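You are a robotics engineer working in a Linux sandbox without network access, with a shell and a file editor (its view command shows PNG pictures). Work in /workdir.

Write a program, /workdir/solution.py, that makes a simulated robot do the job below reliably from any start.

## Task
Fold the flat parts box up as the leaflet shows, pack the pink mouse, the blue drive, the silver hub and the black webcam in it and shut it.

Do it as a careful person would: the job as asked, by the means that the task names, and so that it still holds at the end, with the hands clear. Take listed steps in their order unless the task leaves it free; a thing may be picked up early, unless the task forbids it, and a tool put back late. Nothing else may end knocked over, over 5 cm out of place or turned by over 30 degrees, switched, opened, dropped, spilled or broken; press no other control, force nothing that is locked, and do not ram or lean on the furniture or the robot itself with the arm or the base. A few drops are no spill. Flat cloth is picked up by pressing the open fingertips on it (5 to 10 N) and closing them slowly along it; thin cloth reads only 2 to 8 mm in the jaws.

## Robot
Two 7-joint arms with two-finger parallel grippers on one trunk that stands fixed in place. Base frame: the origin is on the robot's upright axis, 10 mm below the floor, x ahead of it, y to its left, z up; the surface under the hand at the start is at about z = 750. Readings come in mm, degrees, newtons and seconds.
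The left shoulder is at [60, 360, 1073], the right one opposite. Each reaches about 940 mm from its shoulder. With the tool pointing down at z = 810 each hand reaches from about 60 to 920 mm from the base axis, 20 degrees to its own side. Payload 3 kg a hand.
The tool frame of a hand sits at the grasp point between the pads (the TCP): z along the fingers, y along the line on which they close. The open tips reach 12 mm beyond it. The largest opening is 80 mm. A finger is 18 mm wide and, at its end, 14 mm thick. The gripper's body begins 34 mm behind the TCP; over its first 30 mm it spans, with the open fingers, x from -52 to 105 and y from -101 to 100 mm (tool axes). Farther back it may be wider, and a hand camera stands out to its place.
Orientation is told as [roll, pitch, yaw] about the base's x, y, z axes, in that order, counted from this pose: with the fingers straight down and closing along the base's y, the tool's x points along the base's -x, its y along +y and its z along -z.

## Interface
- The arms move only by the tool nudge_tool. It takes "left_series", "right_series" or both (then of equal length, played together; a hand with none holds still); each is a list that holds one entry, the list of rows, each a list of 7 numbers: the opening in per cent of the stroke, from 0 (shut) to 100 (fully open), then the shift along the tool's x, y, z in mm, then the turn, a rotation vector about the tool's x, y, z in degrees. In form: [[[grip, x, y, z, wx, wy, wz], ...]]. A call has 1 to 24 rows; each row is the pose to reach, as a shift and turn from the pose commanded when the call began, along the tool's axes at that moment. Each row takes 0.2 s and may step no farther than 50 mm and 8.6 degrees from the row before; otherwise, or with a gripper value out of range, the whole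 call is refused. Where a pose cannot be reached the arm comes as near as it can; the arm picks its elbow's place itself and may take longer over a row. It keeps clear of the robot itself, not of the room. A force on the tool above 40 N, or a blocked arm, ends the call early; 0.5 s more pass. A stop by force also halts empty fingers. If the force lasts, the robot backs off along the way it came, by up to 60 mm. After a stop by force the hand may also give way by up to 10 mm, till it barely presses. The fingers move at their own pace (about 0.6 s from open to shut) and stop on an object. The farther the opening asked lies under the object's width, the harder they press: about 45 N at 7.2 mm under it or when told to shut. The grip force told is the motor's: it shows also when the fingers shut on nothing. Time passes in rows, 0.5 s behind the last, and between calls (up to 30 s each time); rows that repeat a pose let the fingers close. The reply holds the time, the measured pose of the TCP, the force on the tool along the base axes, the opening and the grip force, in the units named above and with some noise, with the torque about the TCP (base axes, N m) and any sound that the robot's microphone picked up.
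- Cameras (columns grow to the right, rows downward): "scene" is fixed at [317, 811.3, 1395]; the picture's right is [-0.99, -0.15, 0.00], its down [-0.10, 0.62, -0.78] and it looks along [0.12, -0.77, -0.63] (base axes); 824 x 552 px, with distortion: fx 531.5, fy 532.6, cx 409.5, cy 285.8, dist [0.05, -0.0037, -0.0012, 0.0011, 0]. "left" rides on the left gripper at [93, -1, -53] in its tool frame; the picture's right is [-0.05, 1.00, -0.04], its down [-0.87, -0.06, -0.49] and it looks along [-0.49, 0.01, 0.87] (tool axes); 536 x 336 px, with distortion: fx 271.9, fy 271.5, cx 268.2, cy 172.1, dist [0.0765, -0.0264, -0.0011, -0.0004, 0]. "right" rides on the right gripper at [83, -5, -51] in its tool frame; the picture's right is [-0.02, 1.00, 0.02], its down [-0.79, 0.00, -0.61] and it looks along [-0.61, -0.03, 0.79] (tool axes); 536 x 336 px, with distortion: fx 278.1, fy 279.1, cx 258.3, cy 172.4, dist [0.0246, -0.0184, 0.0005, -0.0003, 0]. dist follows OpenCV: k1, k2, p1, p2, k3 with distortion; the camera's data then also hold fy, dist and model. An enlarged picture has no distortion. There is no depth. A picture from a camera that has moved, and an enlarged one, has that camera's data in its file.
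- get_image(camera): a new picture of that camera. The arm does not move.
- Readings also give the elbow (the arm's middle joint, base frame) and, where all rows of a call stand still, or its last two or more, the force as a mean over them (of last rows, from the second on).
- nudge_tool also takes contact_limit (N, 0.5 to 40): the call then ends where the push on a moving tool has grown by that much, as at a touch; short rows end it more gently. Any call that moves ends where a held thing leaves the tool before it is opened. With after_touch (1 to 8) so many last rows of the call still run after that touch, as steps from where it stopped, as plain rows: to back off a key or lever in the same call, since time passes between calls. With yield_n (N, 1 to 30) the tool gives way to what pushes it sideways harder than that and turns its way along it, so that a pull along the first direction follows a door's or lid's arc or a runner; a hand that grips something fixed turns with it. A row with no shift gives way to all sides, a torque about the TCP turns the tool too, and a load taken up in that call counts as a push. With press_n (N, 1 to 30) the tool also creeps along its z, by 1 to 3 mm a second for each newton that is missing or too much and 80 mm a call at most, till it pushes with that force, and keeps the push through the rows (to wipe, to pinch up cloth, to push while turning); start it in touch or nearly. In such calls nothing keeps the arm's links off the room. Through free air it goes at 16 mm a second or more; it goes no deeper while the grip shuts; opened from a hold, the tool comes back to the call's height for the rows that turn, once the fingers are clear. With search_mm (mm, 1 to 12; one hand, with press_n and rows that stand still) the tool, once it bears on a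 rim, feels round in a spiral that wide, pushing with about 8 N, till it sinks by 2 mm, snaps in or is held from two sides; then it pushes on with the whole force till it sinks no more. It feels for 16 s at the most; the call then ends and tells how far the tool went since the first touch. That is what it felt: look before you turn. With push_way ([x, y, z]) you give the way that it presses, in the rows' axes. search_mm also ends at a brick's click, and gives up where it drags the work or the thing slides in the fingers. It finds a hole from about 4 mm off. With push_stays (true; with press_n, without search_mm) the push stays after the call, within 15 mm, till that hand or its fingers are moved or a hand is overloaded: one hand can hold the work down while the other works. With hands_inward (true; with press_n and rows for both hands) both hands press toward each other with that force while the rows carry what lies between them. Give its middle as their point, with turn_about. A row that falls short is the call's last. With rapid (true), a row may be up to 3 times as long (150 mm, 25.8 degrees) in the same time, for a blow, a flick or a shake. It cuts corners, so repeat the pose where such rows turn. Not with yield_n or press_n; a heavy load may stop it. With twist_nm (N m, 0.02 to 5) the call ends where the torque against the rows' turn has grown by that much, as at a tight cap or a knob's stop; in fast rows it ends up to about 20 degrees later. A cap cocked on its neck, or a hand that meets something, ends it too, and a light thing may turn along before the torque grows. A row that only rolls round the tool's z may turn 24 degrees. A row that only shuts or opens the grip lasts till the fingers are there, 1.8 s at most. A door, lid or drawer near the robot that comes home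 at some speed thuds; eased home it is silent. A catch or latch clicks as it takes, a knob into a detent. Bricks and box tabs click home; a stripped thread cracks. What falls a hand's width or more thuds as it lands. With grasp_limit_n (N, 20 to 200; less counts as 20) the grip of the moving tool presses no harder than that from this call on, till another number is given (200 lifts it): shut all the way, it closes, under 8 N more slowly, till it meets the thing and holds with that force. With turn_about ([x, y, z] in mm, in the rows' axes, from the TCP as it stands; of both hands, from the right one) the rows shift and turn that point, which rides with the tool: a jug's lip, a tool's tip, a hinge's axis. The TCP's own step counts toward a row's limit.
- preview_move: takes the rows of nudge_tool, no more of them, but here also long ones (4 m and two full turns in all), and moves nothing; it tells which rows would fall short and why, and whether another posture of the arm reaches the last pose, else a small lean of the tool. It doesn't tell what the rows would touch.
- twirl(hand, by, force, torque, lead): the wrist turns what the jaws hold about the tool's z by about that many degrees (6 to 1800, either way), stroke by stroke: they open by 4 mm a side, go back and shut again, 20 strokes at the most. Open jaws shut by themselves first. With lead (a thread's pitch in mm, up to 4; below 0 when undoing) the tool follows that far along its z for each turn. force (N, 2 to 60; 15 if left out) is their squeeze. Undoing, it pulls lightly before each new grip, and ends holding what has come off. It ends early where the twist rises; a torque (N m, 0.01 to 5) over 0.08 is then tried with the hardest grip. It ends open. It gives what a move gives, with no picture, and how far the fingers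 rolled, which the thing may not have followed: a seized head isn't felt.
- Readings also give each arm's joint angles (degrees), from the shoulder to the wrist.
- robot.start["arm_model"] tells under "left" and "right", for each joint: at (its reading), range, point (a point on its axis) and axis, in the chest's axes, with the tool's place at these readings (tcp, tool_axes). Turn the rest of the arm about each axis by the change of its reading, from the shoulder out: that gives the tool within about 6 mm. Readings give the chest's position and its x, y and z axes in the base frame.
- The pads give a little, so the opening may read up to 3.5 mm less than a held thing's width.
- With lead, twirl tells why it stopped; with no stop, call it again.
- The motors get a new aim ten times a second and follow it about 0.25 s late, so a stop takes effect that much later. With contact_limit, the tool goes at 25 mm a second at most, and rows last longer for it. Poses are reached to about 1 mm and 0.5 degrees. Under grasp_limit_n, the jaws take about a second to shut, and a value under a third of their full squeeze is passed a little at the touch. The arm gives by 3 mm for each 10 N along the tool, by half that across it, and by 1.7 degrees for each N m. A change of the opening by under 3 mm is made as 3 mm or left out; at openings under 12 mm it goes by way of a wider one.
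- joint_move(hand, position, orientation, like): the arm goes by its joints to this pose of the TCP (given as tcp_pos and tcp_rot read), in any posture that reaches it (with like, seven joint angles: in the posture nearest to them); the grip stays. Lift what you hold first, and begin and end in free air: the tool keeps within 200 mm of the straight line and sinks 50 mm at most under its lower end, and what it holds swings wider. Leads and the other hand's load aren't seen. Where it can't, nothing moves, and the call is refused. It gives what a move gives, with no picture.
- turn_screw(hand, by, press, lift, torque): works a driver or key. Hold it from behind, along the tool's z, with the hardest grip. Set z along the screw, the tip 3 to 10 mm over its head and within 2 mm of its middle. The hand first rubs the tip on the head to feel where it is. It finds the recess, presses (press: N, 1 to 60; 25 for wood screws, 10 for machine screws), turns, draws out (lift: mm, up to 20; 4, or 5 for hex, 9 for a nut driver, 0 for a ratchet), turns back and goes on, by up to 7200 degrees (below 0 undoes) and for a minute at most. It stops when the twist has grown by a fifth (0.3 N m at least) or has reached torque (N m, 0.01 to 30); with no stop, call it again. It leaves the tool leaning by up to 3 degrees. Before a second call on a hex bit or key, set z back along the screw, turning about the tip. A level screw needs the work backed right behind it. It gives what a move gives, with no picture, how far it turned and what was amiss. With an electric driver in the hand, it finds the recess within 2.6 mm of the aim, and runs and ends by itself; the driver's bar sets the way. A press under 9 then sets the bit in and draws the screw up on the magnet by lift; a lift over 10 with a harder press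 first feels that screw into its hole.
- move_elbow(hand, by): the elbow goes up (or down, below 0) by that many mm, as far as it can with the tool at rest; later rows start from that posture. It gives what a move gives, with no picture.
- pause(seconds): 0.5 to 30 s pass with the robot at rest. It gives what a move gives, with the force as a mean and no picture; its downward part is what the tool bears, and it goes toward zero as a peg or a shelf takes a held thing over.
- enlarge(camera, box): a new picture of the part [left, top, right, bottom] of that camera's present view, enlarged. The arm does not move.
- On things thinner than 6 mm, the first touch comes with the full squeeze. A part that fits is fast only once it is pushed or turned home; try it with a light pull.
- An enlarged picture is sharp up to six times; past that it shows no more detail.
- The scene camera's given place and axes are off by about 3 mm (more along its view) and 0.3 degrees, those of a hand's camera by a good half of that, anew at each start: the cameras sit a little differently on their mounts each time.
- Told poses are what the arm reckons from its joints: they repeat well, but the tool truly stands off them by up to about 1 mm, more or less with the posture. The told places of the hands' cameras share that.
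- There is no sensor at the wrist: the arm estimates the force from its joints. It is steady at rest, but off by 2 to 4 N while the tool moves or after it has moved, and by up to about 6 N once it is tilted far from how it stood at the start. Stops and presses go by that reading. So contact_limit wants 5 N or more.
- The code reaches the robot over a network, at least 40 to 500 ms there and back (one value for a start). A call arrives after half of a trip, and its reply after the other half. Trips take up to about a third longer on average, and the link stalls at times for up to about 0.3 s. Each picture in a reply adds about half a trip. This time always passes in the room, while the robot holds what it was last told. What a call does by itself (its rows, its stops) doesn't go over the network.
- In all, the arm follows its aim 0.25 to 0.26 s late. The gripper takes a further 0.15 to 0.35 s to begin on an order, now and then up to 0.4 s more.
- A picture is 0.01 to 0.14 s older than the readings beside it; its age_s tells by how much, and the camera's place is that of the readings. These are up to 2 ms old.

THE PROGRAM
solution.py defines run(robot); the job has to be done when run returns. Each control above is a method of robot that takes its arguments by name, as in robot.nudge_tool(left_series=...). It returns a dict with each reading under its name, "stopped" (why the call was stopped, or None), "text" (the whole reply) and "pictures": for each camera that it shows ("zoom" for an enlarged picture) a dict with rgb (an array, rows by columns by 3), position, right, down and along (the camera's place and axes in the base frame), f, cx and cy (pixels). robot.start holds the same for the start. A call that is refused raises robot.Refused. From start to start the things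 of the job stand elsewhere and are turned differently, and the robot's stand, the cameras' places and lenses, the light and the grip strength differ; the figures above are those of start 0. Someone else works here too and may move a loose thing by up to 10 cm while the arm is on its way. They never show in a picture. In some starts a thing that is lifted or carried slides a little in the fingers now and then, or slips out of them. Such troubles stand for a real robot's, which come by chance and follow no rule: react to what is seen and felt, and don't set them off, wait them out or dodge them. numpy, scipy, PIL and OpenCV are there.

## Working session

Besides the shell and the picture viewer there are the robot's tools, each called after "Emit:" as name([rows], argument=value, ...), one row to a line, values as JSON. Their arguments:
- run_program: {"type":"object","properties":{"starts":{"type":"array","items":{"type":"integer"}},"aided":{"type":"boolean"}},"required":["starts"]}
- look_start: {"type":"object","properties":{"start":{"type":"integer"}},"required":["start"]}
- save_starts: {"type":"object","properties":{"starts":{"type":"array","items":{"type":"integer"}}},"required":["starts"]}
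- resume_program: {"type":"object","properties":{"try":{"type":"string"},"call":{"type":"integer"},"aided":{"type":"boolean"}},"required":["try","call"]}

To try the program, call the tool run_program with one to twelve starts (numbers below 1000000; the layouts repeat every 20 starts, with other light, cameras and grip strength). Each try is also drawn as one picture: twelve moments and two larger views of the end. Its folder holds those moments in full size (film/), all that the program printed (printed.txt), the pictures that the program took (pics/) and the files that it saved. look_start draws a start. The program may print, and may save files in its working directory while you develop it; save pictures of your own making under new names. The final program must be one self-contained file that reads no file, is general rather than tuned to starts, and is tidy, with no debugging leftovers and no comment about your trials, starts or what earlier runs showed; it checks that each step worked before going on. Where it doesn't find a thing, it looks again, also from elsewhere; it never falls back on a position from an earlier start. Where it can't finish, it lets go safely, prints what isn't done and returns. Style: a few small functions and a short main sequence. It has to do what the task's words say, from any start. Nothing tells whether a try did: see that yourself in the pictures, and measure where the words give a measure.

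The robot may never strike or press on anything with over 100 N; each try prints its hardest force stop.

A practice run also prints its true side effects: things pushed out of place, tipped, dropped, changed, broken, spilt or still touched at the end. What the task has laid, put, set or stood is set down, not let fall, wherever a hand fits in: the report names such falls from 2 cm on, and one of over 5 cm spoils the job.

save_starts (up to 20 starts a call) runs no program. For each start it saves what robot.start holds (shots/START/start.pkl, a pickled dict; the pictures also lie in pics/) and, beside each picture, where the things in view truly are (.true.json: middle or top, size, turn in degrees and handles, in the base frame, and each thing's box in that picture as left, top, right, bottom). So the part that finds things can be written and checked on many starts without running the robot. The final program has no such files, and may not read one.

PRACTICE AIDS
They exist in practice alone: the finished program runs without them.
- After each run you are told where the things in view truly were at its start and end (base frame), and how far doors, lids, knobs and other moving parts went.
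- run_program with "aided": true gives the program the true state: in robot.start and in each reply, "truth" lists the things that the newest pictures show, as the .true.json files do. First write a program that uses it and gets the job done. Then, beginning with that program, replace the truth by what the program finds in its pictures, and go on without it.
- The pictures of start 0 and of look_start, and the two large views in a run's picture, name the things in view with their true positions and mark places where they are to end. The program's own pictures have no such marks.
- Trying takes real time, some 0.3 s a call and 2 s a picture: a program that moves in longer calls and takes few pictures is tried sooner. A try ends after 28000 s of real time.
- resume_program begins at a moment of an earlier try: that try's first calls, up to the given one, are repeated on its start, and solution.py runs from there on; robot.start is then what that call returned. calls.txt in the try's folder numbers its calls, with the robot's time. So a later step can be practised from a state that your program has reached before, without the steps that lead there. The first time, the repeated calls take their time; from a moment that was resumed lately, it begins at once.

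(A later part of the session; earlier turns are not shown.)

```bash
cd /workdir && cat src/60_fold.py src/70_pack.py
```

```text
# ---------------------------------------------------------------- folding

ROLL, LEVEL, ANCHOR_FORCE, LIGHT, GRIP_STEP = 26.0, -2.0, 28.0, 13.0, 3.1


class Crease:
    """Poses of a hand that folds a panel: one fingertip stands on the card inside the crease
    and the hand rolls about it, while the other finger takes the panel's edge along."""

    def __init__(self, box, name, station, flip, angle=0):
        panel = PANELS[name]
        self.box, self.outward, self.flip, self.out = box, panel.outward, flip, heading(panel.outward)
        self.width = np.max(np.array(panel.outline) @ self.out[:2]) - panel.hinge
        reach, self.edge_height, _ = heading(angle) * self.width
        self.inset = min(FINGER + OPEN - reach - 4, 1.25 * self.width)
        self.wide = self.inset - FINGER + reach + 4
        self.anchor = self.out * (panel.hinge - self.inset) + np.abs(self.out[[1, 0, 2]]) * station

    def pose(self, roll, gap, height=1):
        cos, sin, _ = heading(roll) * (FINGER + gap / 2)
        R = self.box.tool(self.outward + self.flip, -roll, self.outward)
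        return self.box.pose(self.anchor + self.out * cos + UP * (height + sin), R, gap)

    def edge_gap(self, roll, on_pad):
        """The opening that reaches the panel's edge, which lies that high on the pad."""
        cos, sin, _ = heading(roll + LEVEL) * self.inset
        return cos + np.sqrt(max(self.width ** 2 - (sin + on_pad) ** 2, 200)) - FINGER

    def bending_gap(self, angle):
        """The opening at which the rolled hand has bent the panel over to that angle."""
        offset = self.inset * heading(angle)[1] + CARD / 2 * (1 + heading(angle)[0])
        return offset / heading(angle - ROLL - LEVEL)[1] - FINGER


def anchored(arm, poses, force, rows=2):
    """Go through the poses, a few at a time, with the anchor finger pressed down."""
    for first in range(0, len(poses), rows):
        arm.press(-UP, force, *poses[first:first + rows], push_stays=True, grasp_limit_n=20)
        if DEV.get('v'): log('  .', arm)


def roll_edge(arm, crease, first_roll, last_roll, squeeze, force):
    """Set the anchor finger down, pinch the panel's edge by that many mm and roll it up."""
    arm.move(crease.pose(first_roll, crease.wide, 9), step=20)
    arm.move(crease.pose(first_roll, crease.wide), step=3)
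    first_force = force if first_roll == LEVEL else LIGHT
    anchored(arm, [arm.aim] * 5, first_force, 5)
    while arm.read("grip_force") < 3 and arm.aim.gap > crease.wide - 10:
        gap = arm.aim.gap - GRIP_STEP
        anchored(arm, [arm.aim._replace(gap=gap), crease.pose(first_roll, gap)], first_force)
    anchored(arm, [arm.aim] * 3, force, 3)
    on_pad = max(0, crease.edge_height - CARD - (crease.wide + 9) * heading(first_roll)[1])
    offset = arm.measured().gap - crease.edge_gap(first_roll, on_pad)
    poses, aim = [], arm.aim.gap
    for roll in np.arange(last_roll, first_roll + 1, -2.5)[::-1]:
        gap = crease.edge_gap(roll, on_pad) + offset
        aim -= GRIP_STEP * max(0, np.ceil((aim - gap + squeeze) / GRIP_STEP))
        poses.append(crease.pose(roll, gap)._replace(gap=aim))
    anchored(arm, poses, force)
    log('lifted %.0f h%.0f' % (offset, on_pad), arm)


def let_spring(arm, crease, roll, gap):
    """Ease the pinch, take the load off the anchor finger and open."""
    anchored(arm, [arm.aim._replace(gap=max(arm.aim.gap, arm.measured().gap))], 15)
    arm.move(crease.pose(roll, arm.aim.gap, 11), step=5)
    arm.move(crease.pose(roll, gap, 14), step=6)
    arm.sync()
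    log(' off', arm)


def fold_panel(cell, arm, name, station, flip, angle, overhang=False):
    """Take a flat panel off the table and bend it over to that angle."""
    for attempt in range(5):
        true_look(cell)
        rest = cell.angles.get(name, 0)
        if rest > 60: break
        crease = Crease(cell.box, name, station, flip, rest)
        if not attempt:
            travel(cell, arm, hovering(cell, crease.pose(LEVEL, crease.wide)))
        try:
            if rest < 8 and not overhang:
                roll_edge(arm, crease, LEVEL, 20, 6, ANCHOR_FORCE)
                let_spring(arm, crease, 20, OPEN)
                continue
            roll = np.degrees((crease.edge_height - 18) / 89)
            roll_edge(arm, crease, -7 if rest < 8 else max(roll, 0.5), ROLL, 3, 22)
            if crease.width < 40 or rest > 25:
                gaps = np.arange(arm.aim.gap, crease.bending_gap(angle) - 7, -GRIP_STEP)
                anchored(arm, [crease.pose(ROLL, gap + 3)._replace(gap=gap) for gap in gaps], 16)
                log('bent', arm)
                arm.back_off(-48 * arm.aim.R[:, 2], step=25)
                arm.grip(OPEN); log(' off', arm)
            else:
                let_spring(arm, crease, ROLL, OPEN)
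        except Trouble as e:
            log('FAIL ' + str(e)[:30], arm); arm.back_off(UP * 14); arm.grip(80)
    rise(cell, arm)


def fold_ear(cell, name):
    """Take an ear by its faces and twist it well past square. The hand keeps tipping the side's
    far end onto the table, so that the blank does not turn along."""
    box, side, out = cell.box, PANELS[name].parent, PANELS[name].outward
    spot = [(127 * heading(PANELS[side].outward)[0], 117 * heading(out)[1])]
    sense, tipping = np.sign(np.prod(spot)), box.R @ heading(out - 90)
    angles = [*range(0, 141, 10), 148, *range(140, 79, -10)]

    def twisting(camera):
        R = box.tool(camera, (90 - cell.angles[side]) / 2, PANELS[side].outward)
        poses = [box.pose(folded(name, cell.angles, spot)[0], R, 40)]
        R = turn(tipping, 5) @ box.tool(camera)
        for angle, step in zip(angles, np.diff(angles, prepend=0)):
            R = turn(tipping, 0.5 * (step >= 0)) @ turn(UP, sense * step) @ R
            poses.append(box.pose(folded(name, {side: 90, name: angle}, spot)[0] + UP * 5, R, 0))
        return poses

    ways = [(arm, twisting(camera), 0) for arm, camera in product(cell.arms, (-90, 90))]
    arm, poses, _ = reach(cell, ways)
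    arm.move(poses[0], step=20)
    arm.grip(0, grasp_limit_n=40)
    log('grip', arm)
    arm.move(*poses[1:17], step=8)
    log('ear', arm)
    arm.move(*poses[17:], step=8)
    arm.grip(30)
    rise(cell, arm)
    log(' off', arm)


def swung(pose, pivot, axis, angle):
    R = turn(axis, angle)
    return Pose(pivot + R @ (pose.p - pivot), R @ pose.R, pose.gap)


def tipped(box, name, angle):
    """The box frame with the floor tipped up about that panel's crease."""
    panel = PANELS[name]
    pivot = heading(panel.outward) * panel.hinge + UP * CARD / 2
    return box.swung(pivot, heading(panel.outward + 90), angle, angle / 27)


def side_grip(box, camera, lean, angle=70):
    """The pose that holds the right side by its faces at that crease angle."""
    R = turn(box.R @ Y, 90 - angle) @ box.tool(camera, lean, 90)
    return box.pose(folded("right side", {"right side": angle}, [(128, 55)])[0], R, 0)


def fold_left_side(cell, goal, pitch=14):
    true_look(cell)
    box, up, ways = cell.box, tipped(goal, "lid", pitch), []
    for how in product((90, -90), (10, 0)):
        grip, there = side_grip(box, *how), side_grip(goal, *how)
        ways.append((cell.left, [grip._replace(gap=40), shifted(grip, UP * 4), shifted(there, UP * 4), side_grip(up, *how), there]))
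    holder, holds = reach(cell, ways)
    holder.move(holds[0], step=20)
    holder.grip(0, grasp_limit_n=45)
    log('grip', holder)
    holder.move(*holds[1:4], step=12)
    log('tipped', holder)
    cell.box = goal

    def bending(camera, angle, gap):
        R = up.tool(camera, 90 - max(angle, 50), 180)
        edge = folded("left side", {"left side": angle}, [(-146.5, -45, 0 if gap else CARD / 2)])[0]
        return shifted(up.pose(edge, R, gap, 180), min(12 + angle / 8, 18) * R[:, 2])

    ways = [(cell.right, [shifted(bending(camera, 0, 36), up.R @ vec(-18, 0, -4)), shifted(bending(camera, 0, 36), up.R @ vec(-2, 0, -2))]
             + [bending(camera, *at) for at in ((15, 26), (30, 14), (45, 0), (60, 0), (80, 0), (100, 0), (80, 0), (60, 0))]) for camera in (90, -90)]
    arm, poses = reach(cell, ways, alone=False)
    arm.move(poses[0], step=20)
    for pose in poses[1:]:
        arm.move(pose, step=6, grasp_limit_n=45); log('b', arm)
    arm.grip(36); arm.back_off(-35 * arm.aim.R[:, 2]); log('off', arm)
    holder.move(holds[-1], step=12); log('flat', holder)
    true_look(cell); box = cell.box

    def sweeping(camera, angle):
        edge = folded("left side", {"left side": angle}, [(-143, -30, 0)])[0]
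        return box.pose(edge - (8, 0, 0), box.tool(camera), 40)

    ways = [(cell.right, [sweeping(camera, angle) for angle in range(40, 141, 10)]) for camera in (180,)]
    arm, poses = reach(cell, ways, alone=False)
    arm.move(poses[0], step=20)
    for k in range(0, 11, 4):
        arm.move(*poses[k:k + 4], step=8); log('sweep', arm)
    way = box.R @ vec(0.37, 0, -0.93)
    for _ in range(6):
        arm.press(way, 29, settle=9); log('press', arm)
        if arm.measured().p[2] - TIP - box.origin[2] < 19.5: break
        arm.move(shifted(arm.aim, -6 * way), step=4)
    arm.back_off(-way * 20, -way * 35)
    log('off', arm)
    holder.grip(30)
    rise(cell, holder)
    log('off', holder)


def raise_front_wall(cell):
    true_look(cell)
    box, ways = cell.box, []
    for how in product((90, -90), (27, 12)):
        ways.append((cell.left, [side_grip(box, *how)._replace(gap=40), *[side_grip(tipped(box, "front wall", angle), *how) for angle in range(0, 81, 10)]]))
    arm, poses = reach(cell, ways)
    arm.move(poses[0], step=20)
    arm.grip(0, grasp_limit_n=45)
    log('grip', arm)
    arm.move(*poses[1:])
    log('tipped', arm)
    arm.move(*poses[:0:-1])
    log('back', arm)


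def crease_inner_wall(cell):
    true_look(cell)
    box = cell.box

    def holding(camera, wall, inner, gap=0):
        point = folded("inner wall", {"front wall": wall, "inner wall": inner}, [(-25, -159)])[0]
        return box.pose(point, box.tool(camera, 90 - wall - inner, -90), gap)

    def lifting(camera, wall, gap):
        edge, R = folded("inner wall", {"front wall": wall}, [(-25, -175, 0)])[0], box.tool(camera, 18, -90)
        return shifted(box.pose(edge, R, gap, -90), 14 * R[:, 2])

    ways = [(cell.right, [shifted(lifting(camera, 35, 60), box.R @ Y * -16)]
             + [lifting(camera, *at) for at in ((35, 60), (45, 50), (55, 35), (65, 20))] + [holding(camera, 72, 0, 20)]
             + [holding(camera, *at) for at in ((72, 0), (58, 2), (45, 16), (30, 45), (15, 80), (2, 112), (20, 80), (35, 55))])
            for camera in (0, 180)]
    arm, poses = reach(cell, ways, alone=False)
    arm.move(poses[0], step=20)
    for pose in poses[1:]:
        arm.move(pose, step=6, grasp_limit_n=45)
        log('c', arm)
    arm.grip(40)
    rise(cell, arm, 100)
    log('off', arm)


def seat_corner(cell):
    true_look(cell)
    box = cell.box
    ways = [(cell.right, [box.pose((-97.5 - d, -72 - d, 29), box.tool(camera), 32) for d in (13, -1)]) for camera in (-135, 45)]
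    arm, poses = reach(cell, ways, alone=False)
    arm.move(poses[0], step=15); log('down', arm)
    arm.move(poses[1], step=4); log('seat', arm)
    arm.move(shifted(poses[1], box.R @ vec(0, -8, 0)), step=4); log('seat', arm)
    arm.move(poses[0], step=4); log('seat', arm)
    rise(cell, arm)


def square_side(cell, by):
    cell.left.move(swung(cell.left.aim, cell.box.to_base((101.5, 0, 1.5)), cell.box.R @ Y, -by)._replace(gap=0))
    log('side', cell.left)


def roll_straight(cell):
    true_look(cell)
    box = cell.box

    def pushing(camera, x, wall, top):
        """The pose with the leading fingertip's outer edge on the inner wall's outer face."""
        R = box.tool(camera, 25, -90)
        edge, point = folded("inner wall", {"front wall": wall, "wall top": top}, [(x, -175, 0), (x, -165, 0)])
        if wall + top < 65:
            point = edge + 10 * R[:, 2] @ box.R
        return box.pose(point, R, 44 + 2 * FINGER, 90)._replace(gap=44)

    def astride(camera, x, y, z, lean, gap):
        """The pose with the trailing fingertip's gripping edge at that place."""
        return box.pose((x, y, z), box.tool(camera, lean, -90), gap, -90)

    ways = [(cell.right, [shifted(pushing(camera, x, 32, 0), box.R @ Y * -14)] + [pushing(camera, x, *at) for at in ((34, 0), (48, 0), (62, 2), (75, 4), (88, 10), (90, 35), (90, 60))]
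             + [astride(camera, x, *at) for at in ((-90, 35, 25, 33), (-84, 32, 15, 30), (-84, 28, 0, 26), (-84, 18, 0, 20), (-84, 16, 0, 14))], camera, x) for x in (0,) for camera in (0, 180)]
    arm, poses, camera, x = reach(cell, ways, alone=False)
    arm.move(poses[0], step=20)
    for k, pose in enumerate(poses[1:]):
        arm.move(pose, step=5)
        log('push', arm)
        if k == 2: square_side(cell, 12)
        if k == 3: square_side(cell, 8)
    at = lambda y, z, gap: box.pose((x, y, z), box.tool(camera), gap)
    arm.move(at(-77, 16, 0), step=5, settle=4, grasp_limit_n=200); log('pinch', arm)
    arm.grip(30)
    rise(cell, arm)
    log('off', arm)


def roll_front_wall(cell, x=-25):
    true_look(cell)
    box = cell.box

    def pushing(camera, wall, inner):
        """The pose with the leading fingertip's outer edge on the inner wall's outer face."""
        point = folded("inner wall", {"front wall": wall, "inner wall": inner}, [(x, -169, 0)])[0]
        return box.pose(point, box.tool(camera, 25, -90), 44 + 2 * FINGER, 90)._replace(gap=44)

    def astride(camera, y, z, lean, gap):
        """The pose with the trailing fingertip's gripping edge at that place."""
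        return box.pose((x, y, z), box.tool(camera, lean, -90), gap, -90)

    ways = [(cell.right, [pushing(camera, *at) for at in ((22, 45), (40, 54), (60, 68), (72, 83))]
             + [astride(camera, *at) for at in ((-104, 35, 25, 44), (-95, 39, 25, 34), (-84, 39, 25, 31), (-84, 36, 0, 26), (-84, 24, 0, 22), (-84, 16, 0, 19))], camera) for camera in (0, 180)]
    arm, poses, camera = reach(cell, ways, alone=False)
    arm.move(poses[0], step=20)
    for k, pose in enumerate(poses[1:]):
        arm.move(pose, step=5)
        log('push', arm)
        if k == 1:
            cell.left.move(swung(cell.left.aim, box.to_base((101.5, 0, 1.5)), box.R @ Y, -12)._replace(gap=0))
            log('side', cell.left)
        if k == 2:
            cell.left.move(swung(cell.left.aim, box.to_base((101.5, 0, 1.5)), box.R @ Y, -7)._replace(gap=0))
            log('side', cell.left)
    at = lambda y, z, gap: box.pose((x, y, z), box.tool(camera), gap)
    arm.move(at(-77, 16, 0), step=5, settle=4, grasp_limit_n=200); log('pinch', arm)
    arm.move(at(-77, 10, 0), step=2, settle=4); log('down', arm)
    for k in range(2):
        arm.move(at(-77, 16, arm.measured().gap + 2), step=5, settle=2); log('ease', arm)
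        arm.move(at(-77, 16, 0), step=5, settle=4); log('pinch', arm)
        arm.move(at(-77, 9, 0), step=2, settle=4); log('down', arm)
    arm.grip(30)
    rise(cell, arm)
    log('off', arm)


def hold_front_wall(cell, x=0):
    box = cell.box
    ways = [(cell.right, [box.pose((x, -78, 24), box.tool(camera), 30)]) for camera in (0, 180)]
    arm, (grip,) = reach(cell, ways)
    arm.move(grip, step=15)
    arm.grip(0, grasp_limit_n=200)
    log('hold', arm)


def overfold_ear(cell, name, to=160):
    box, sign = cell.box, heading(PANELS[PANELS[name].parent].outward)[0]

    def pushing(camera, angle):
        point = folded(name, {PANELS[name].parent: 90, name: angle}, [(sign * 122, 116, -11)])[0]
        return box.pose(point, box.tool(camera), 0)

    ways = [(cell.left, [pushing(camera, angle) for angle in range(to - 110, to + 1, 10)]) for camera in (90, 180, 0)]
    arm, poses = reach(cell, ways, alone=False)
    arm.move(poses[0], step=20)
    arm.move(*poses[1:], step=8); log('ear', arm)
    arm.move(*poses[:1:-1], step=8); log('back', arm)
    rise(cell, arm)


def raise_back_wall(cell):
    true_look(cell)
    box, ways = cell.box, []
    for how in product((90, -90), (-40, -25)):
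        grip = lambda frame: frame.pose((101.5, -20, 28), frame.tool(*how, 90), 0)
        ways.append((cell.left, [grip(box)._replace(gap=30), *[grip(tipped(box, "back wall", angle)) for angle in range(0, 91, 10)]]))
    arm, poses = reach(cell, ways)
    arm.move(poses[0], step=20)
    arm.grip(0, grasp_limit_n=200)
    log('grip', arm)
    for k in range(1, 11, 2):
        arm.move(*poses[k:k + 2]); log('tipped', arm)
    arm.move(*poses[:0:-1])
    log('back', arm)
    arm.grip(30); rise(cell, arm)


def shut_lid(cell):
    true_look(cell)
    box = cell.box
    stop = box.pose((0, -90, 30), box.tool(-90, 25, -90), OPEN)
    holder, poses = reach(cell, [(cell.right, [shifted(stop, box.R @ Y * -10), stop])])
    holder.move(*poses, step=15); log('stop', holder)

    def pushing(camera, wall, lid):
        R = box.tool(camera, 20, 90)
        centre = folded("lid", {"back wall": wall, "lid": lid}, [(0, 268, -9)])[0]
        return shifted(box.pose(centre, R, 70), 8 * R[:, 2])

    rest = cell.angles['back wall'], cell.angles.get('lid', 0)
    path = [rest, (50, 5), (70, 8), (88, 12), (89, 30), (88, 50), (84, 70), (82, 82), (82, 88), (86, 88), (90, 87), (90, 90)]
    ways = [(cell.left, [shifted(pushing(camera, *rest), box.R @ Y * 25)] + [pushing(camera, *at) for at in path]) for camera in (90,)]
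    why(cell, [(a, p[:8]) for a, p in ways], False)
    arm, _, poses = reach(cell, [(a, p[:5], p) for a, p in ways], alone=False)
    arm.move(poses[0], step=20)
    for k, pose in enumerate(poses[1:]):
        arm.move(pose, step=12 if k < 6 else 5); log('lid', arm)
        if k == 5:
            holder.back_off(box.R @ Y * -100); stand_by(cell, holder); log('free', arm)
        if k in (6, 8): snap(cell)
    arm.press(-UP, 15, settle=9); log('press', arm); snap(cell)
    rise(cell, arm, 200); log('off', arm)
    stand_by(cell, arm); snap(cell)


# ---------------------------------------------------------------- packing

PLACES = {"pink mouse": (-50, -20, 133), "blue drive": (-21, 48, 0),
          "silver hub": (56, 24, 117), "black webcam": (21, -25, 134)}


def pack(cell, name):
    true_look(cell)
    box, t = cell.box, DEV['T'][name]
    at = Frame((*t['centre'][:2], box.origin[2]), t['yaw'] + 90 * (t['size'][1] > t['size'][0]))
    x, y, yaw = PLACES[name]
    to = Frame(box.to_base((x, y, CARD + 0.5)), box.yaw + yaw)
    width = min(t['size'][:2])
    ways = []
    for arm, a, b in product(cell.arms, (0, 180), (0, 180)):
        grip, put = at.pose((0, 0, 4), at.tool(a), min(width + 24, OPEN)), to.pose((0, 0, 4), to.tool(b), 0)
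        ways.append((arm, [grip, put]))
    def cost(way):
        q, spare = ease(cell, way[0], way[1]); return min(spare.min(), 20) - abs(q[0, 6] - q[1, 6]) / 20
    arm, (grip, put) = max(ways, key=cost)
    reach(cell, [(arm, [grip])])
    arm.move(grip, step=20, settle=3); f0 = arm.read('contact_force')
    arm.grip(0, grasp_limit_n=25); log('grip', arm)
    arm.move(shifted(arm.aim, UP * 70), settle=4); log('lift', arm)
    travel(cell, arm, shifted(put, UP * 65))
    arm.move(shifted(put, UP * 4), put, step=12); log('put', arm)
    arm.grip(arm.measured().gap + 6); log('open', arm)
    rise(cell, arm); log('up', arm)
    print(name, box.to_local(DEV['T'][name]['centre']), DEV['T'][name]['yaw'] - box.yaw)
```

```bash
cd /workdir && cat dev/shut_091.py; echo -------; awk '/^# ======== DEV HOOKS/{f=1} f' runs/088_start5/solution.py | awk '/^def why/{g=1} g' | tail -n +11
```

```text
def shut_lid(cell):
    true_look(cell)
    box = cell.box
    front = lambda y, z, lean=30: box.pose((0, y, z), box.tool(-90, lean, -90), OPEN)
    holder, poses = reach(cell, [(cell.right, [front(-71, 62), front(-71, 52)])])
    holder.move(*poses, step=10); holder.press(-UP, 18, settle=8, push_stays=True); log('stop', holder)

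    def pushing(wall, lid, y=215):
        R = box.tool(90, 20, 90)
        centre = folded("lid", {"back wall": wall, "lid": lid}, [(0, y, -9)])[0]
        return shifted(box.pose(centre, R, 70), 8 * R[:, 2])

    rest = cell.angles['back wall'], cell.angles.get('lid', 0)
    arm, poses = reach(cell, [(cell.left, [shifted(pushing(*rest, 268), box.R @ Y * 40), pushing(*rest, 268), pushing(50, 3, 268), pushing(70, 6, 270), pushing(89, 12, 270)])], alone=False)
    arm.move(*poses, step=15); log('lid', arm)
    for lid in (20, 30, 40, 48, 56):
        if lid == 56: holder.back_off(UP * 10, box.R @ Y * -40); log('free', holder)
        arm.move(pushing(90, lid, np.interp(lid, (30, 56), (270, 215))), step=8); log('lid', arm)
    snap(cell)
    tip = lambda lid, flap: folded('flap', {'back wall': 90, 'lid': lid, 'flap': flap}, [(0, 315.5, 0)])[0]
    tuck = lambda lid, flap, d=0: front(tip(lid, flap)[1] - 3 - d, tip(lid, flap)[2] - 14, 22)
    f = cell.angles['flap']
    holder.move(tuck(56, f, 30), tuck(56, f), step=15); log('tuck', holder)
    for a in (80, 95, 110):
        holder.move(tuck(56, a), step=5); log('tuck', holder)
    print('room', room(cell, arm, arm.joints(), holder.joints()))
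    for lid in (60, 64, 68):
        holder.move(tuck(min(lid, 66), 108), step=5)
        arm.move(pushing(90, lid), step=5); log('lid', arm)
    holder.move(front(-76, 56, 22), step=8); log('tuck', holder)
    for lid in (72, 76, 82):
        arm.move(pushing(90, lid), step=4); log('lid', arm)
    holder.back_off(box.R @ Y * -40); log('free', arm)
    arm.move(pushing(90, 88), step=4); log('lid', arm)
    arm.press(-UP, 15, settle=9); log('press', arm); snap(cell)
    rise(cell, arm, 200); log('off', arm); snap(cell)
    for k in range(3):
        cell.robot.pause(seconds=10); print(DEV['T']['lid']['now'], state(True))
-------
    true_look(cell)
    box = cell.box
    front = lambda y, z: box.pose((0, y, z), box.tool(-90, 25, -90), OPEN)
    holder, poses = reach(cell, [(cell.right, [front(-100, 30), front(-91, 30)])])
    holder.move(*poses, step=15); log('stop', holder)

    def pushing(wall, lid, y=215):
        R = box.tool(90, 20, 90)
        centre = folded("lid", {"back wall": wall, "lid": lid}, [(0, y, -9)])[0]
        return shifted(box.pose(centre, R, 70), 8 * R[:, 2])

    rest = cell.angles['back wall'], cell.angles.get('lid', 0)
    arm, poses = reach(cell, [(cell.left, [shifted(pushing(*rest, 268), box.R @ Y * 40), pushing(*rest, 268), pushing(50, 3, 268), pushing(70, 6, 270), pushing(89, 12, 270)])], alone=False)
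    arm.move(*poses, step=15); log('lid', arm)
    for lid in (20, 30, 40, 48, 56):
        arm.move(pushing(90, lid, np.interp(lid, (30, 56), (270, 215))), step=8); log('lid', arm)
    snap(cell)
    tip = lambda lid, flap: folded('flap', {'back wall': 90, 'lid': lid, 'flap': flap}, [(0, 315.5, 0)])[0]
    tuck = lambda lid, flap, d=0: front(tip(lid, flap)[1] - 3 - d, tip(lid, flap)[2] - 14)
    f = cell.angles['flap']
    holder.move(front(-120, 35), tuck(56, f, 30), tuck(56, f), step=15); log('tuck', holder)
    for a in (80, 95, 110):
        holder.move(tuck(56, a), step=5); log('tuck', holder)
    print('room', room(cell, arm, arm.joints(), holder.joints()))
    for lid in (60, 64, 68):
        holder.move(tuck(lid, 108), step=5)
        arm.move(pushing(90, lid), step=5); log('lid', arm)
    holder.move(front(-76, 56), step=8); log('tuck', holder)
    for lid in (72, 76, 82):
        arm.move(pushing(90, lid), step=4); log('lid', arm)
    holder.back_off(box.R @ Y * -40); log('free', arm)
    arm.move(pushing(90, 88), step=4); log('lid', arm)
    arm.press(-UP, 15, settle=9); log('press', arm); snap(cell)
    rise(cell, arm, 200); log('off', arm); snap(cell)
    cell.robot.pause(seconds=5); log('later', arm); print(state(True))
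def crease_panel(cell, name, station, flip, angle):
    arm = cell.left
    for attempt in range(4):
        true_look(cell)
        rest = cell.angles.get(name, 0)
        if rest > 0.59 * (angle - 11.6) - 8: break
        crease = Crease(cell.box, name, station, flip, rest)
        if not attempt:
            stand_by(cell, cell.right)
            travel(cell, arm, hovering(cell, crease.pose(LEVEL, crease.wide)))
        try:
            if rest < 8:
                roll_edge(arm, crease, LEVEL, 20, 6, ANCHOR_FORCE)
                let_spring(arm, crease, 20, OPEN)
                continue
            roll = np.degrees((crease.edge_height - 18) / 89)
            roll_edge(arm, crease, max(roll, 0.5), ROLL, 3, 22)
            gap = arm.aim.gap
            while arm.measured().gap > crease.bending_gap(angle) + 1.5 and gap > 4:
                gap -= GRIP_STEP
                anchored(arm, [crease.pose(ROLL, gap + 2)._replace(gap=gap)] * 2, 16)
            log('bent', arm)
            anchored(arm, [crease.pose(ROLL, g) for g in np.arange(gap + 6, 66, 4)], 12, 4); log('open', arm)
            arm.move(crease.pose(ROLL, arm.aim.gap, 11), step=5)
            arm.move(crease.pose(ROLL, OPEN, 14), step=6); arm.sync(); log(' off', arm)
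        except Trouble as e:
            log('FAIL ' + str(e)[:30], arm); arm.back_off(UP * 14); arm.grip(80)
    rise(cell, arm)

def run(robot):
    cell = begin(robot); L, R = cell.arms; true_look(cell)
    try:
        R.grip(30); rise(cell, R)
        crease_panel(cell, 'right wing', 215, 90, 165)
        crease_panel(cell, 'left wing', 215, -90, 165)
        crease_panel(cell, 'flap', 0, 90, 135)
        raise_back_wall(cell)
        print('RAISED', DEV['n'], state(True))
        DEV['hover'] = 170
        rise(cell, L, 180)
        shut_lid(cell)
    except Trouble as e: print(e, state(True)); snap(cell)
```

View /workdir/pics/maps.png

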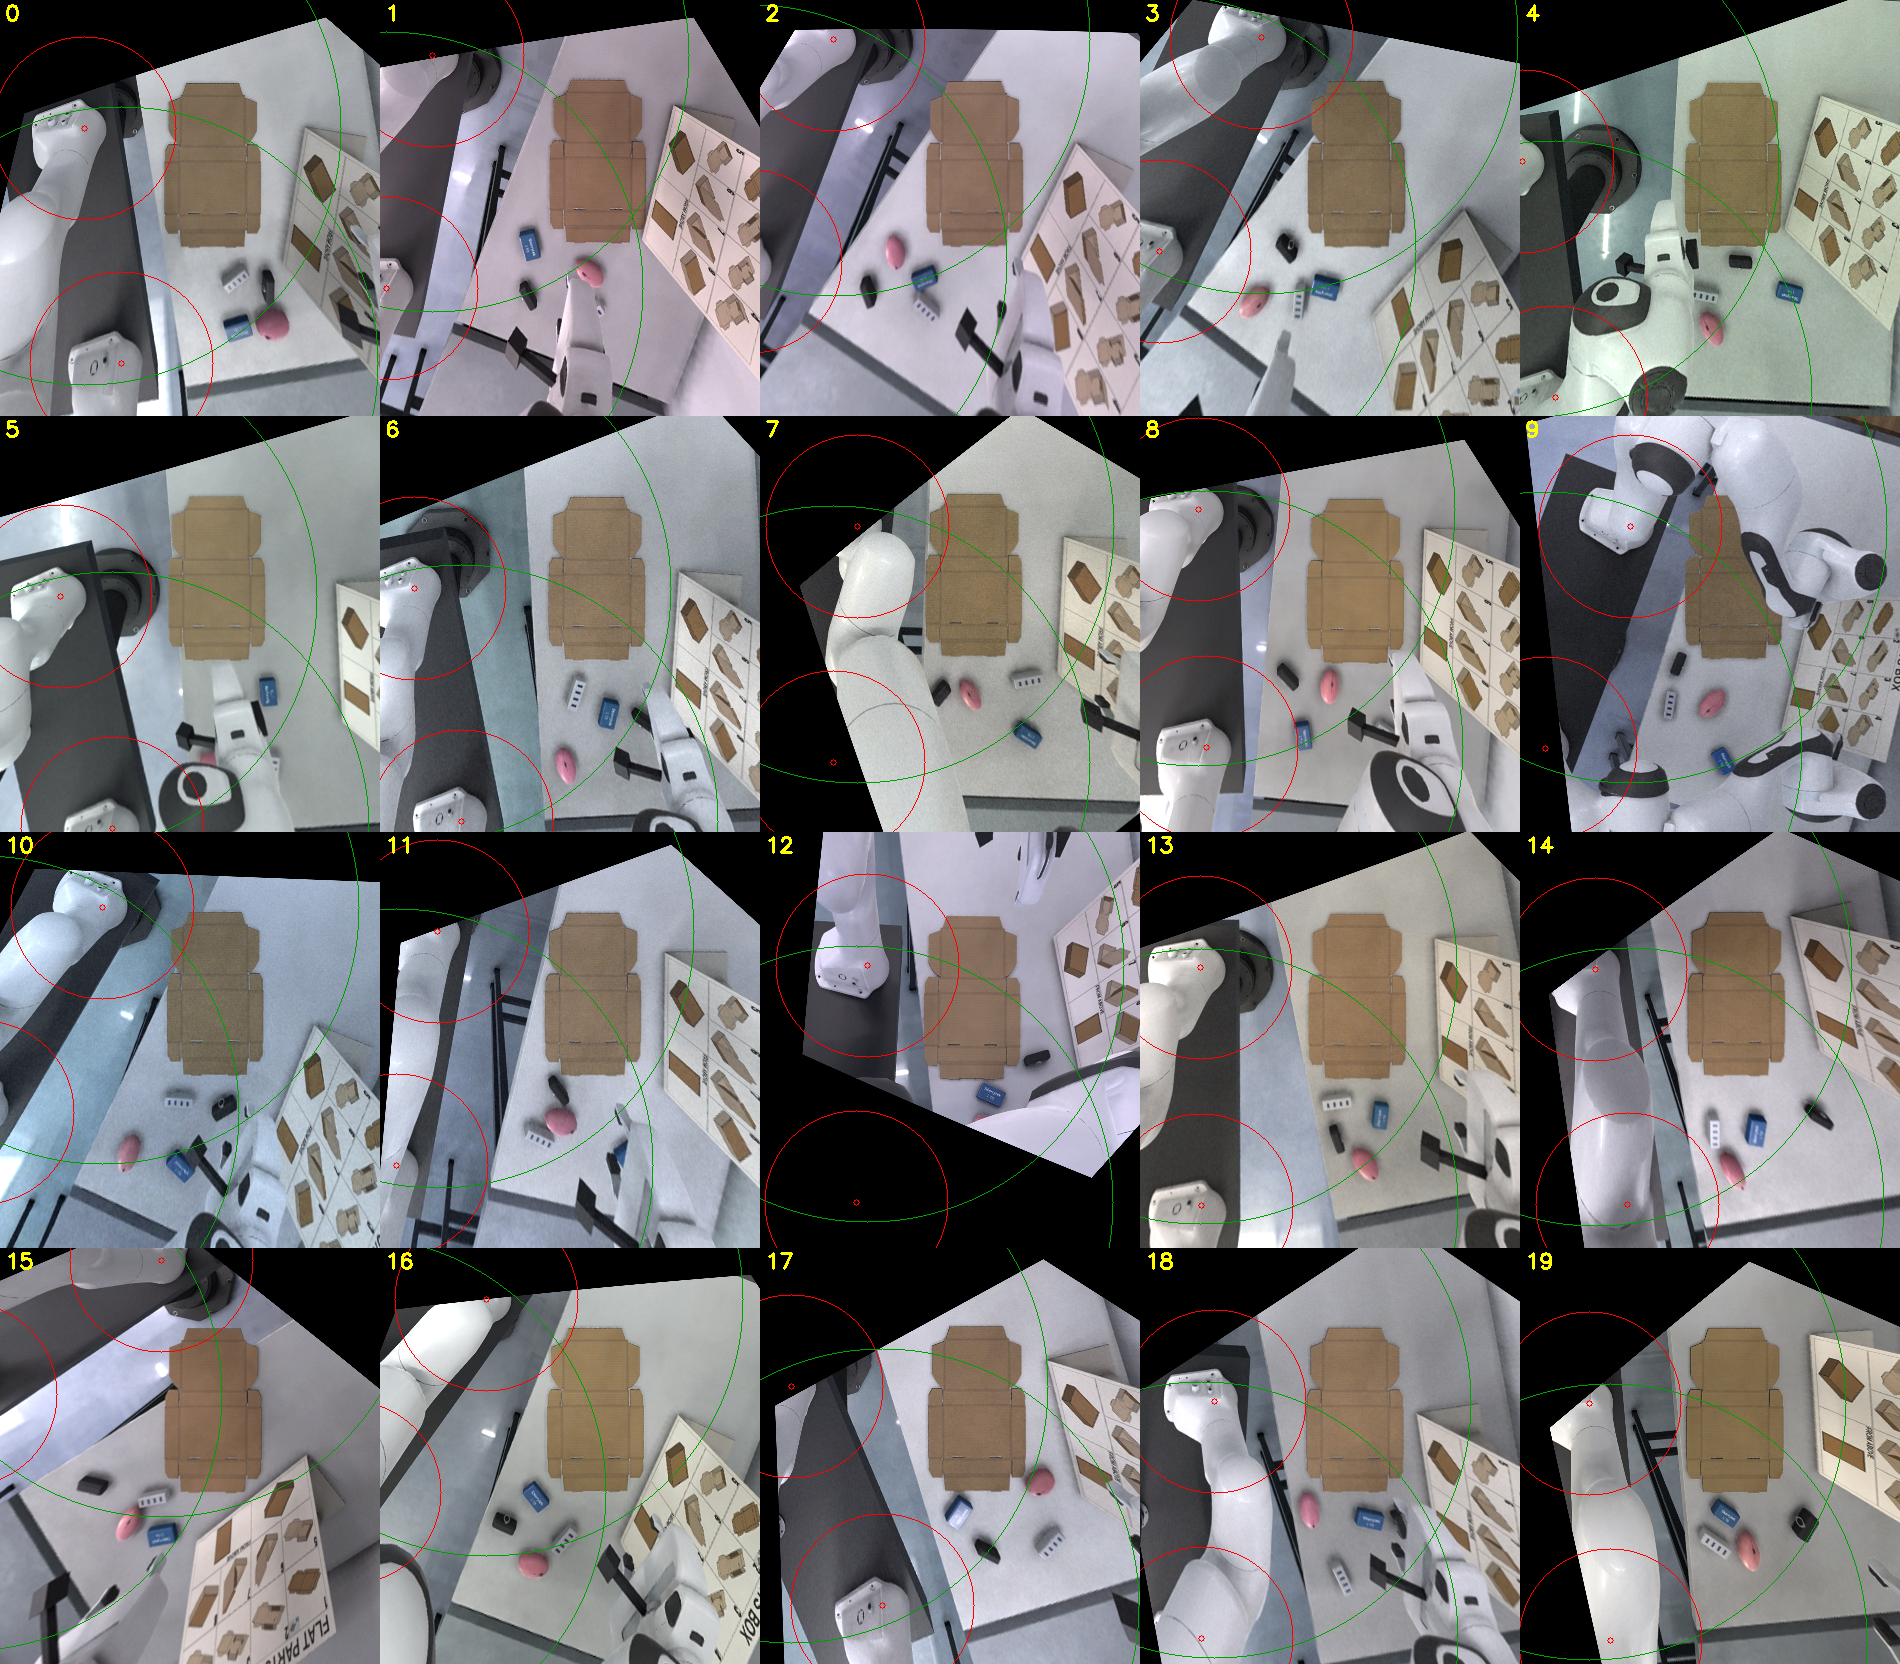

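```bash
cd /workdir && cat /tmp/t1.py; awk '/^# ======== DEV HOOKS/{f=1} f' runs/092_start0/solution.py | awk '/^def why/{g=1} g' | tail -n +11; ls shots/0 shots/0/pics
```

```text
exec(open('/workdir/dev/vis.py').read())
c,s_=np.cos(np.radians(54)),np.sin(np.radians(54))
DRAW=[vec(*[(s*c,y,s*s_) for y,s in o]) for o in ([(158,54),(96,90),(46,54),(116,20)],[(-74,86),(-132,86),(-132,18),(-74,18)],[(-110,140),(-160,170),(-194,144),(-144,116)])]
for n in range(10):
    d,T=pickle.load(open(f'/workdir/runs/092_start{n}/data.pkl','rb')); V=views_of(d); x,y,z,a=POSES[n]; true=Frame((x,y,z-1.5),a)
    t=time.time(); f=search(V[:2],faces({}),Frame((540,150,742)),230,90); f,q=fit(V[:2],faces({}),f); t=time.time()-t
    print(n,'box',f.origin-true.origin,'%.1f q%.2f %.1fs'%(f.yaw-a,q,t),end=' ')
    l=T.get('box leaflet'); t=time.time()
    g=search(V[:3],DRAW,Frame((780,100,z-1.5)),260,40); g,q=fit(V[:3],DRAW,g)
    if l:
        F=Frame(vec(*l['centre'][:2], l['foot_top_z'][0]) - 96.5 * heading(l['yaw'] + 90), l['yaw'] + 90); print('leaf',F.to_local(g.origin),'%.1f q%.2f %.1fs'%(g.yaw-F.yaw,q,time.time()-t))
    else: print(g.origin,g.yaw,q)
    for v in V:
        if v.tag=='blank':
            f,q=fit([v],faces({}),search([v],faces({}),true.moved(7,-9,2),24,8)); print('   ',v.arm.name[0],(f.origin-true.origin)[:2],'%.1f q%.2f'%(f.yaw-a,q),end='')
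    print()
def run(robot):
    cell = begin(robot); L, R = cell.arms; data = []
    true_look(cell); z = cell.box.origin[2]
    if 'box leaflet' not in DEV['T']: cell.leaflet = Frame((900, 0, z), 0)
    def shot(arm, tag):
        r = cell.robot.get_image(camera=arm.name); data.append((tag, arm.name, r['pictures'][arm.name], tuple(arm.measured()))); true_look(cell)
    T = Frame((0, 0, z), 0)
    try:
        for arm, xy in ((R, (350, -200)), (L, (350, 200)), (R, (560, -150))):
            rise(cell, arm, 320); travel(cell, arm, T.pose((*xy, 330), T.tool(180), 80)); shot(arm, 'survey')
        box = cell.box
        for arm, cams, c in ((L, (90, 180, -90, 0), (0, 60)), (R, (-90, 180, 0), (0, -20))):
            for cam in cams:
                for d in (80, 0):
                    pose = box.pose(vec(*c, 230) + d * heading(cam), box.tool(cam), 80)
                    if ease(cell, arm, [pose])[1][0] > 5:
                        reach(cell, [(arm, [pose])]); shot(arm, 'blank'); break
        for name in PLACES:
            t = DEV['T'][name]; at = Frame((*t['centre'][:2], z), t['yaw'] + 90 * (t['size'][1] > t['size'][0]))
            arm, _ = reach(cell, [(a, [at.pose((0, 0, 110), at.tool(c), 80)]) for a in (R, L) for c in (0, 180)]); shot(arm, name)
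    except Exception as e: print('ERR', repr(e))
    pickle.dump((data, DEV['T']), open('data.pkl', 'wb'))
_print = print
def print(*a):
    if a and a[0] != 'reach': _print(*a)
shots/0:
pics
start.pkl

shots/0/pics:
000_left.json
000_left.png
000_left.true.json
000_right.json
000_right.png
000_right.true.json
000_scene.json
000_scene.png
000_scene.true.json
```

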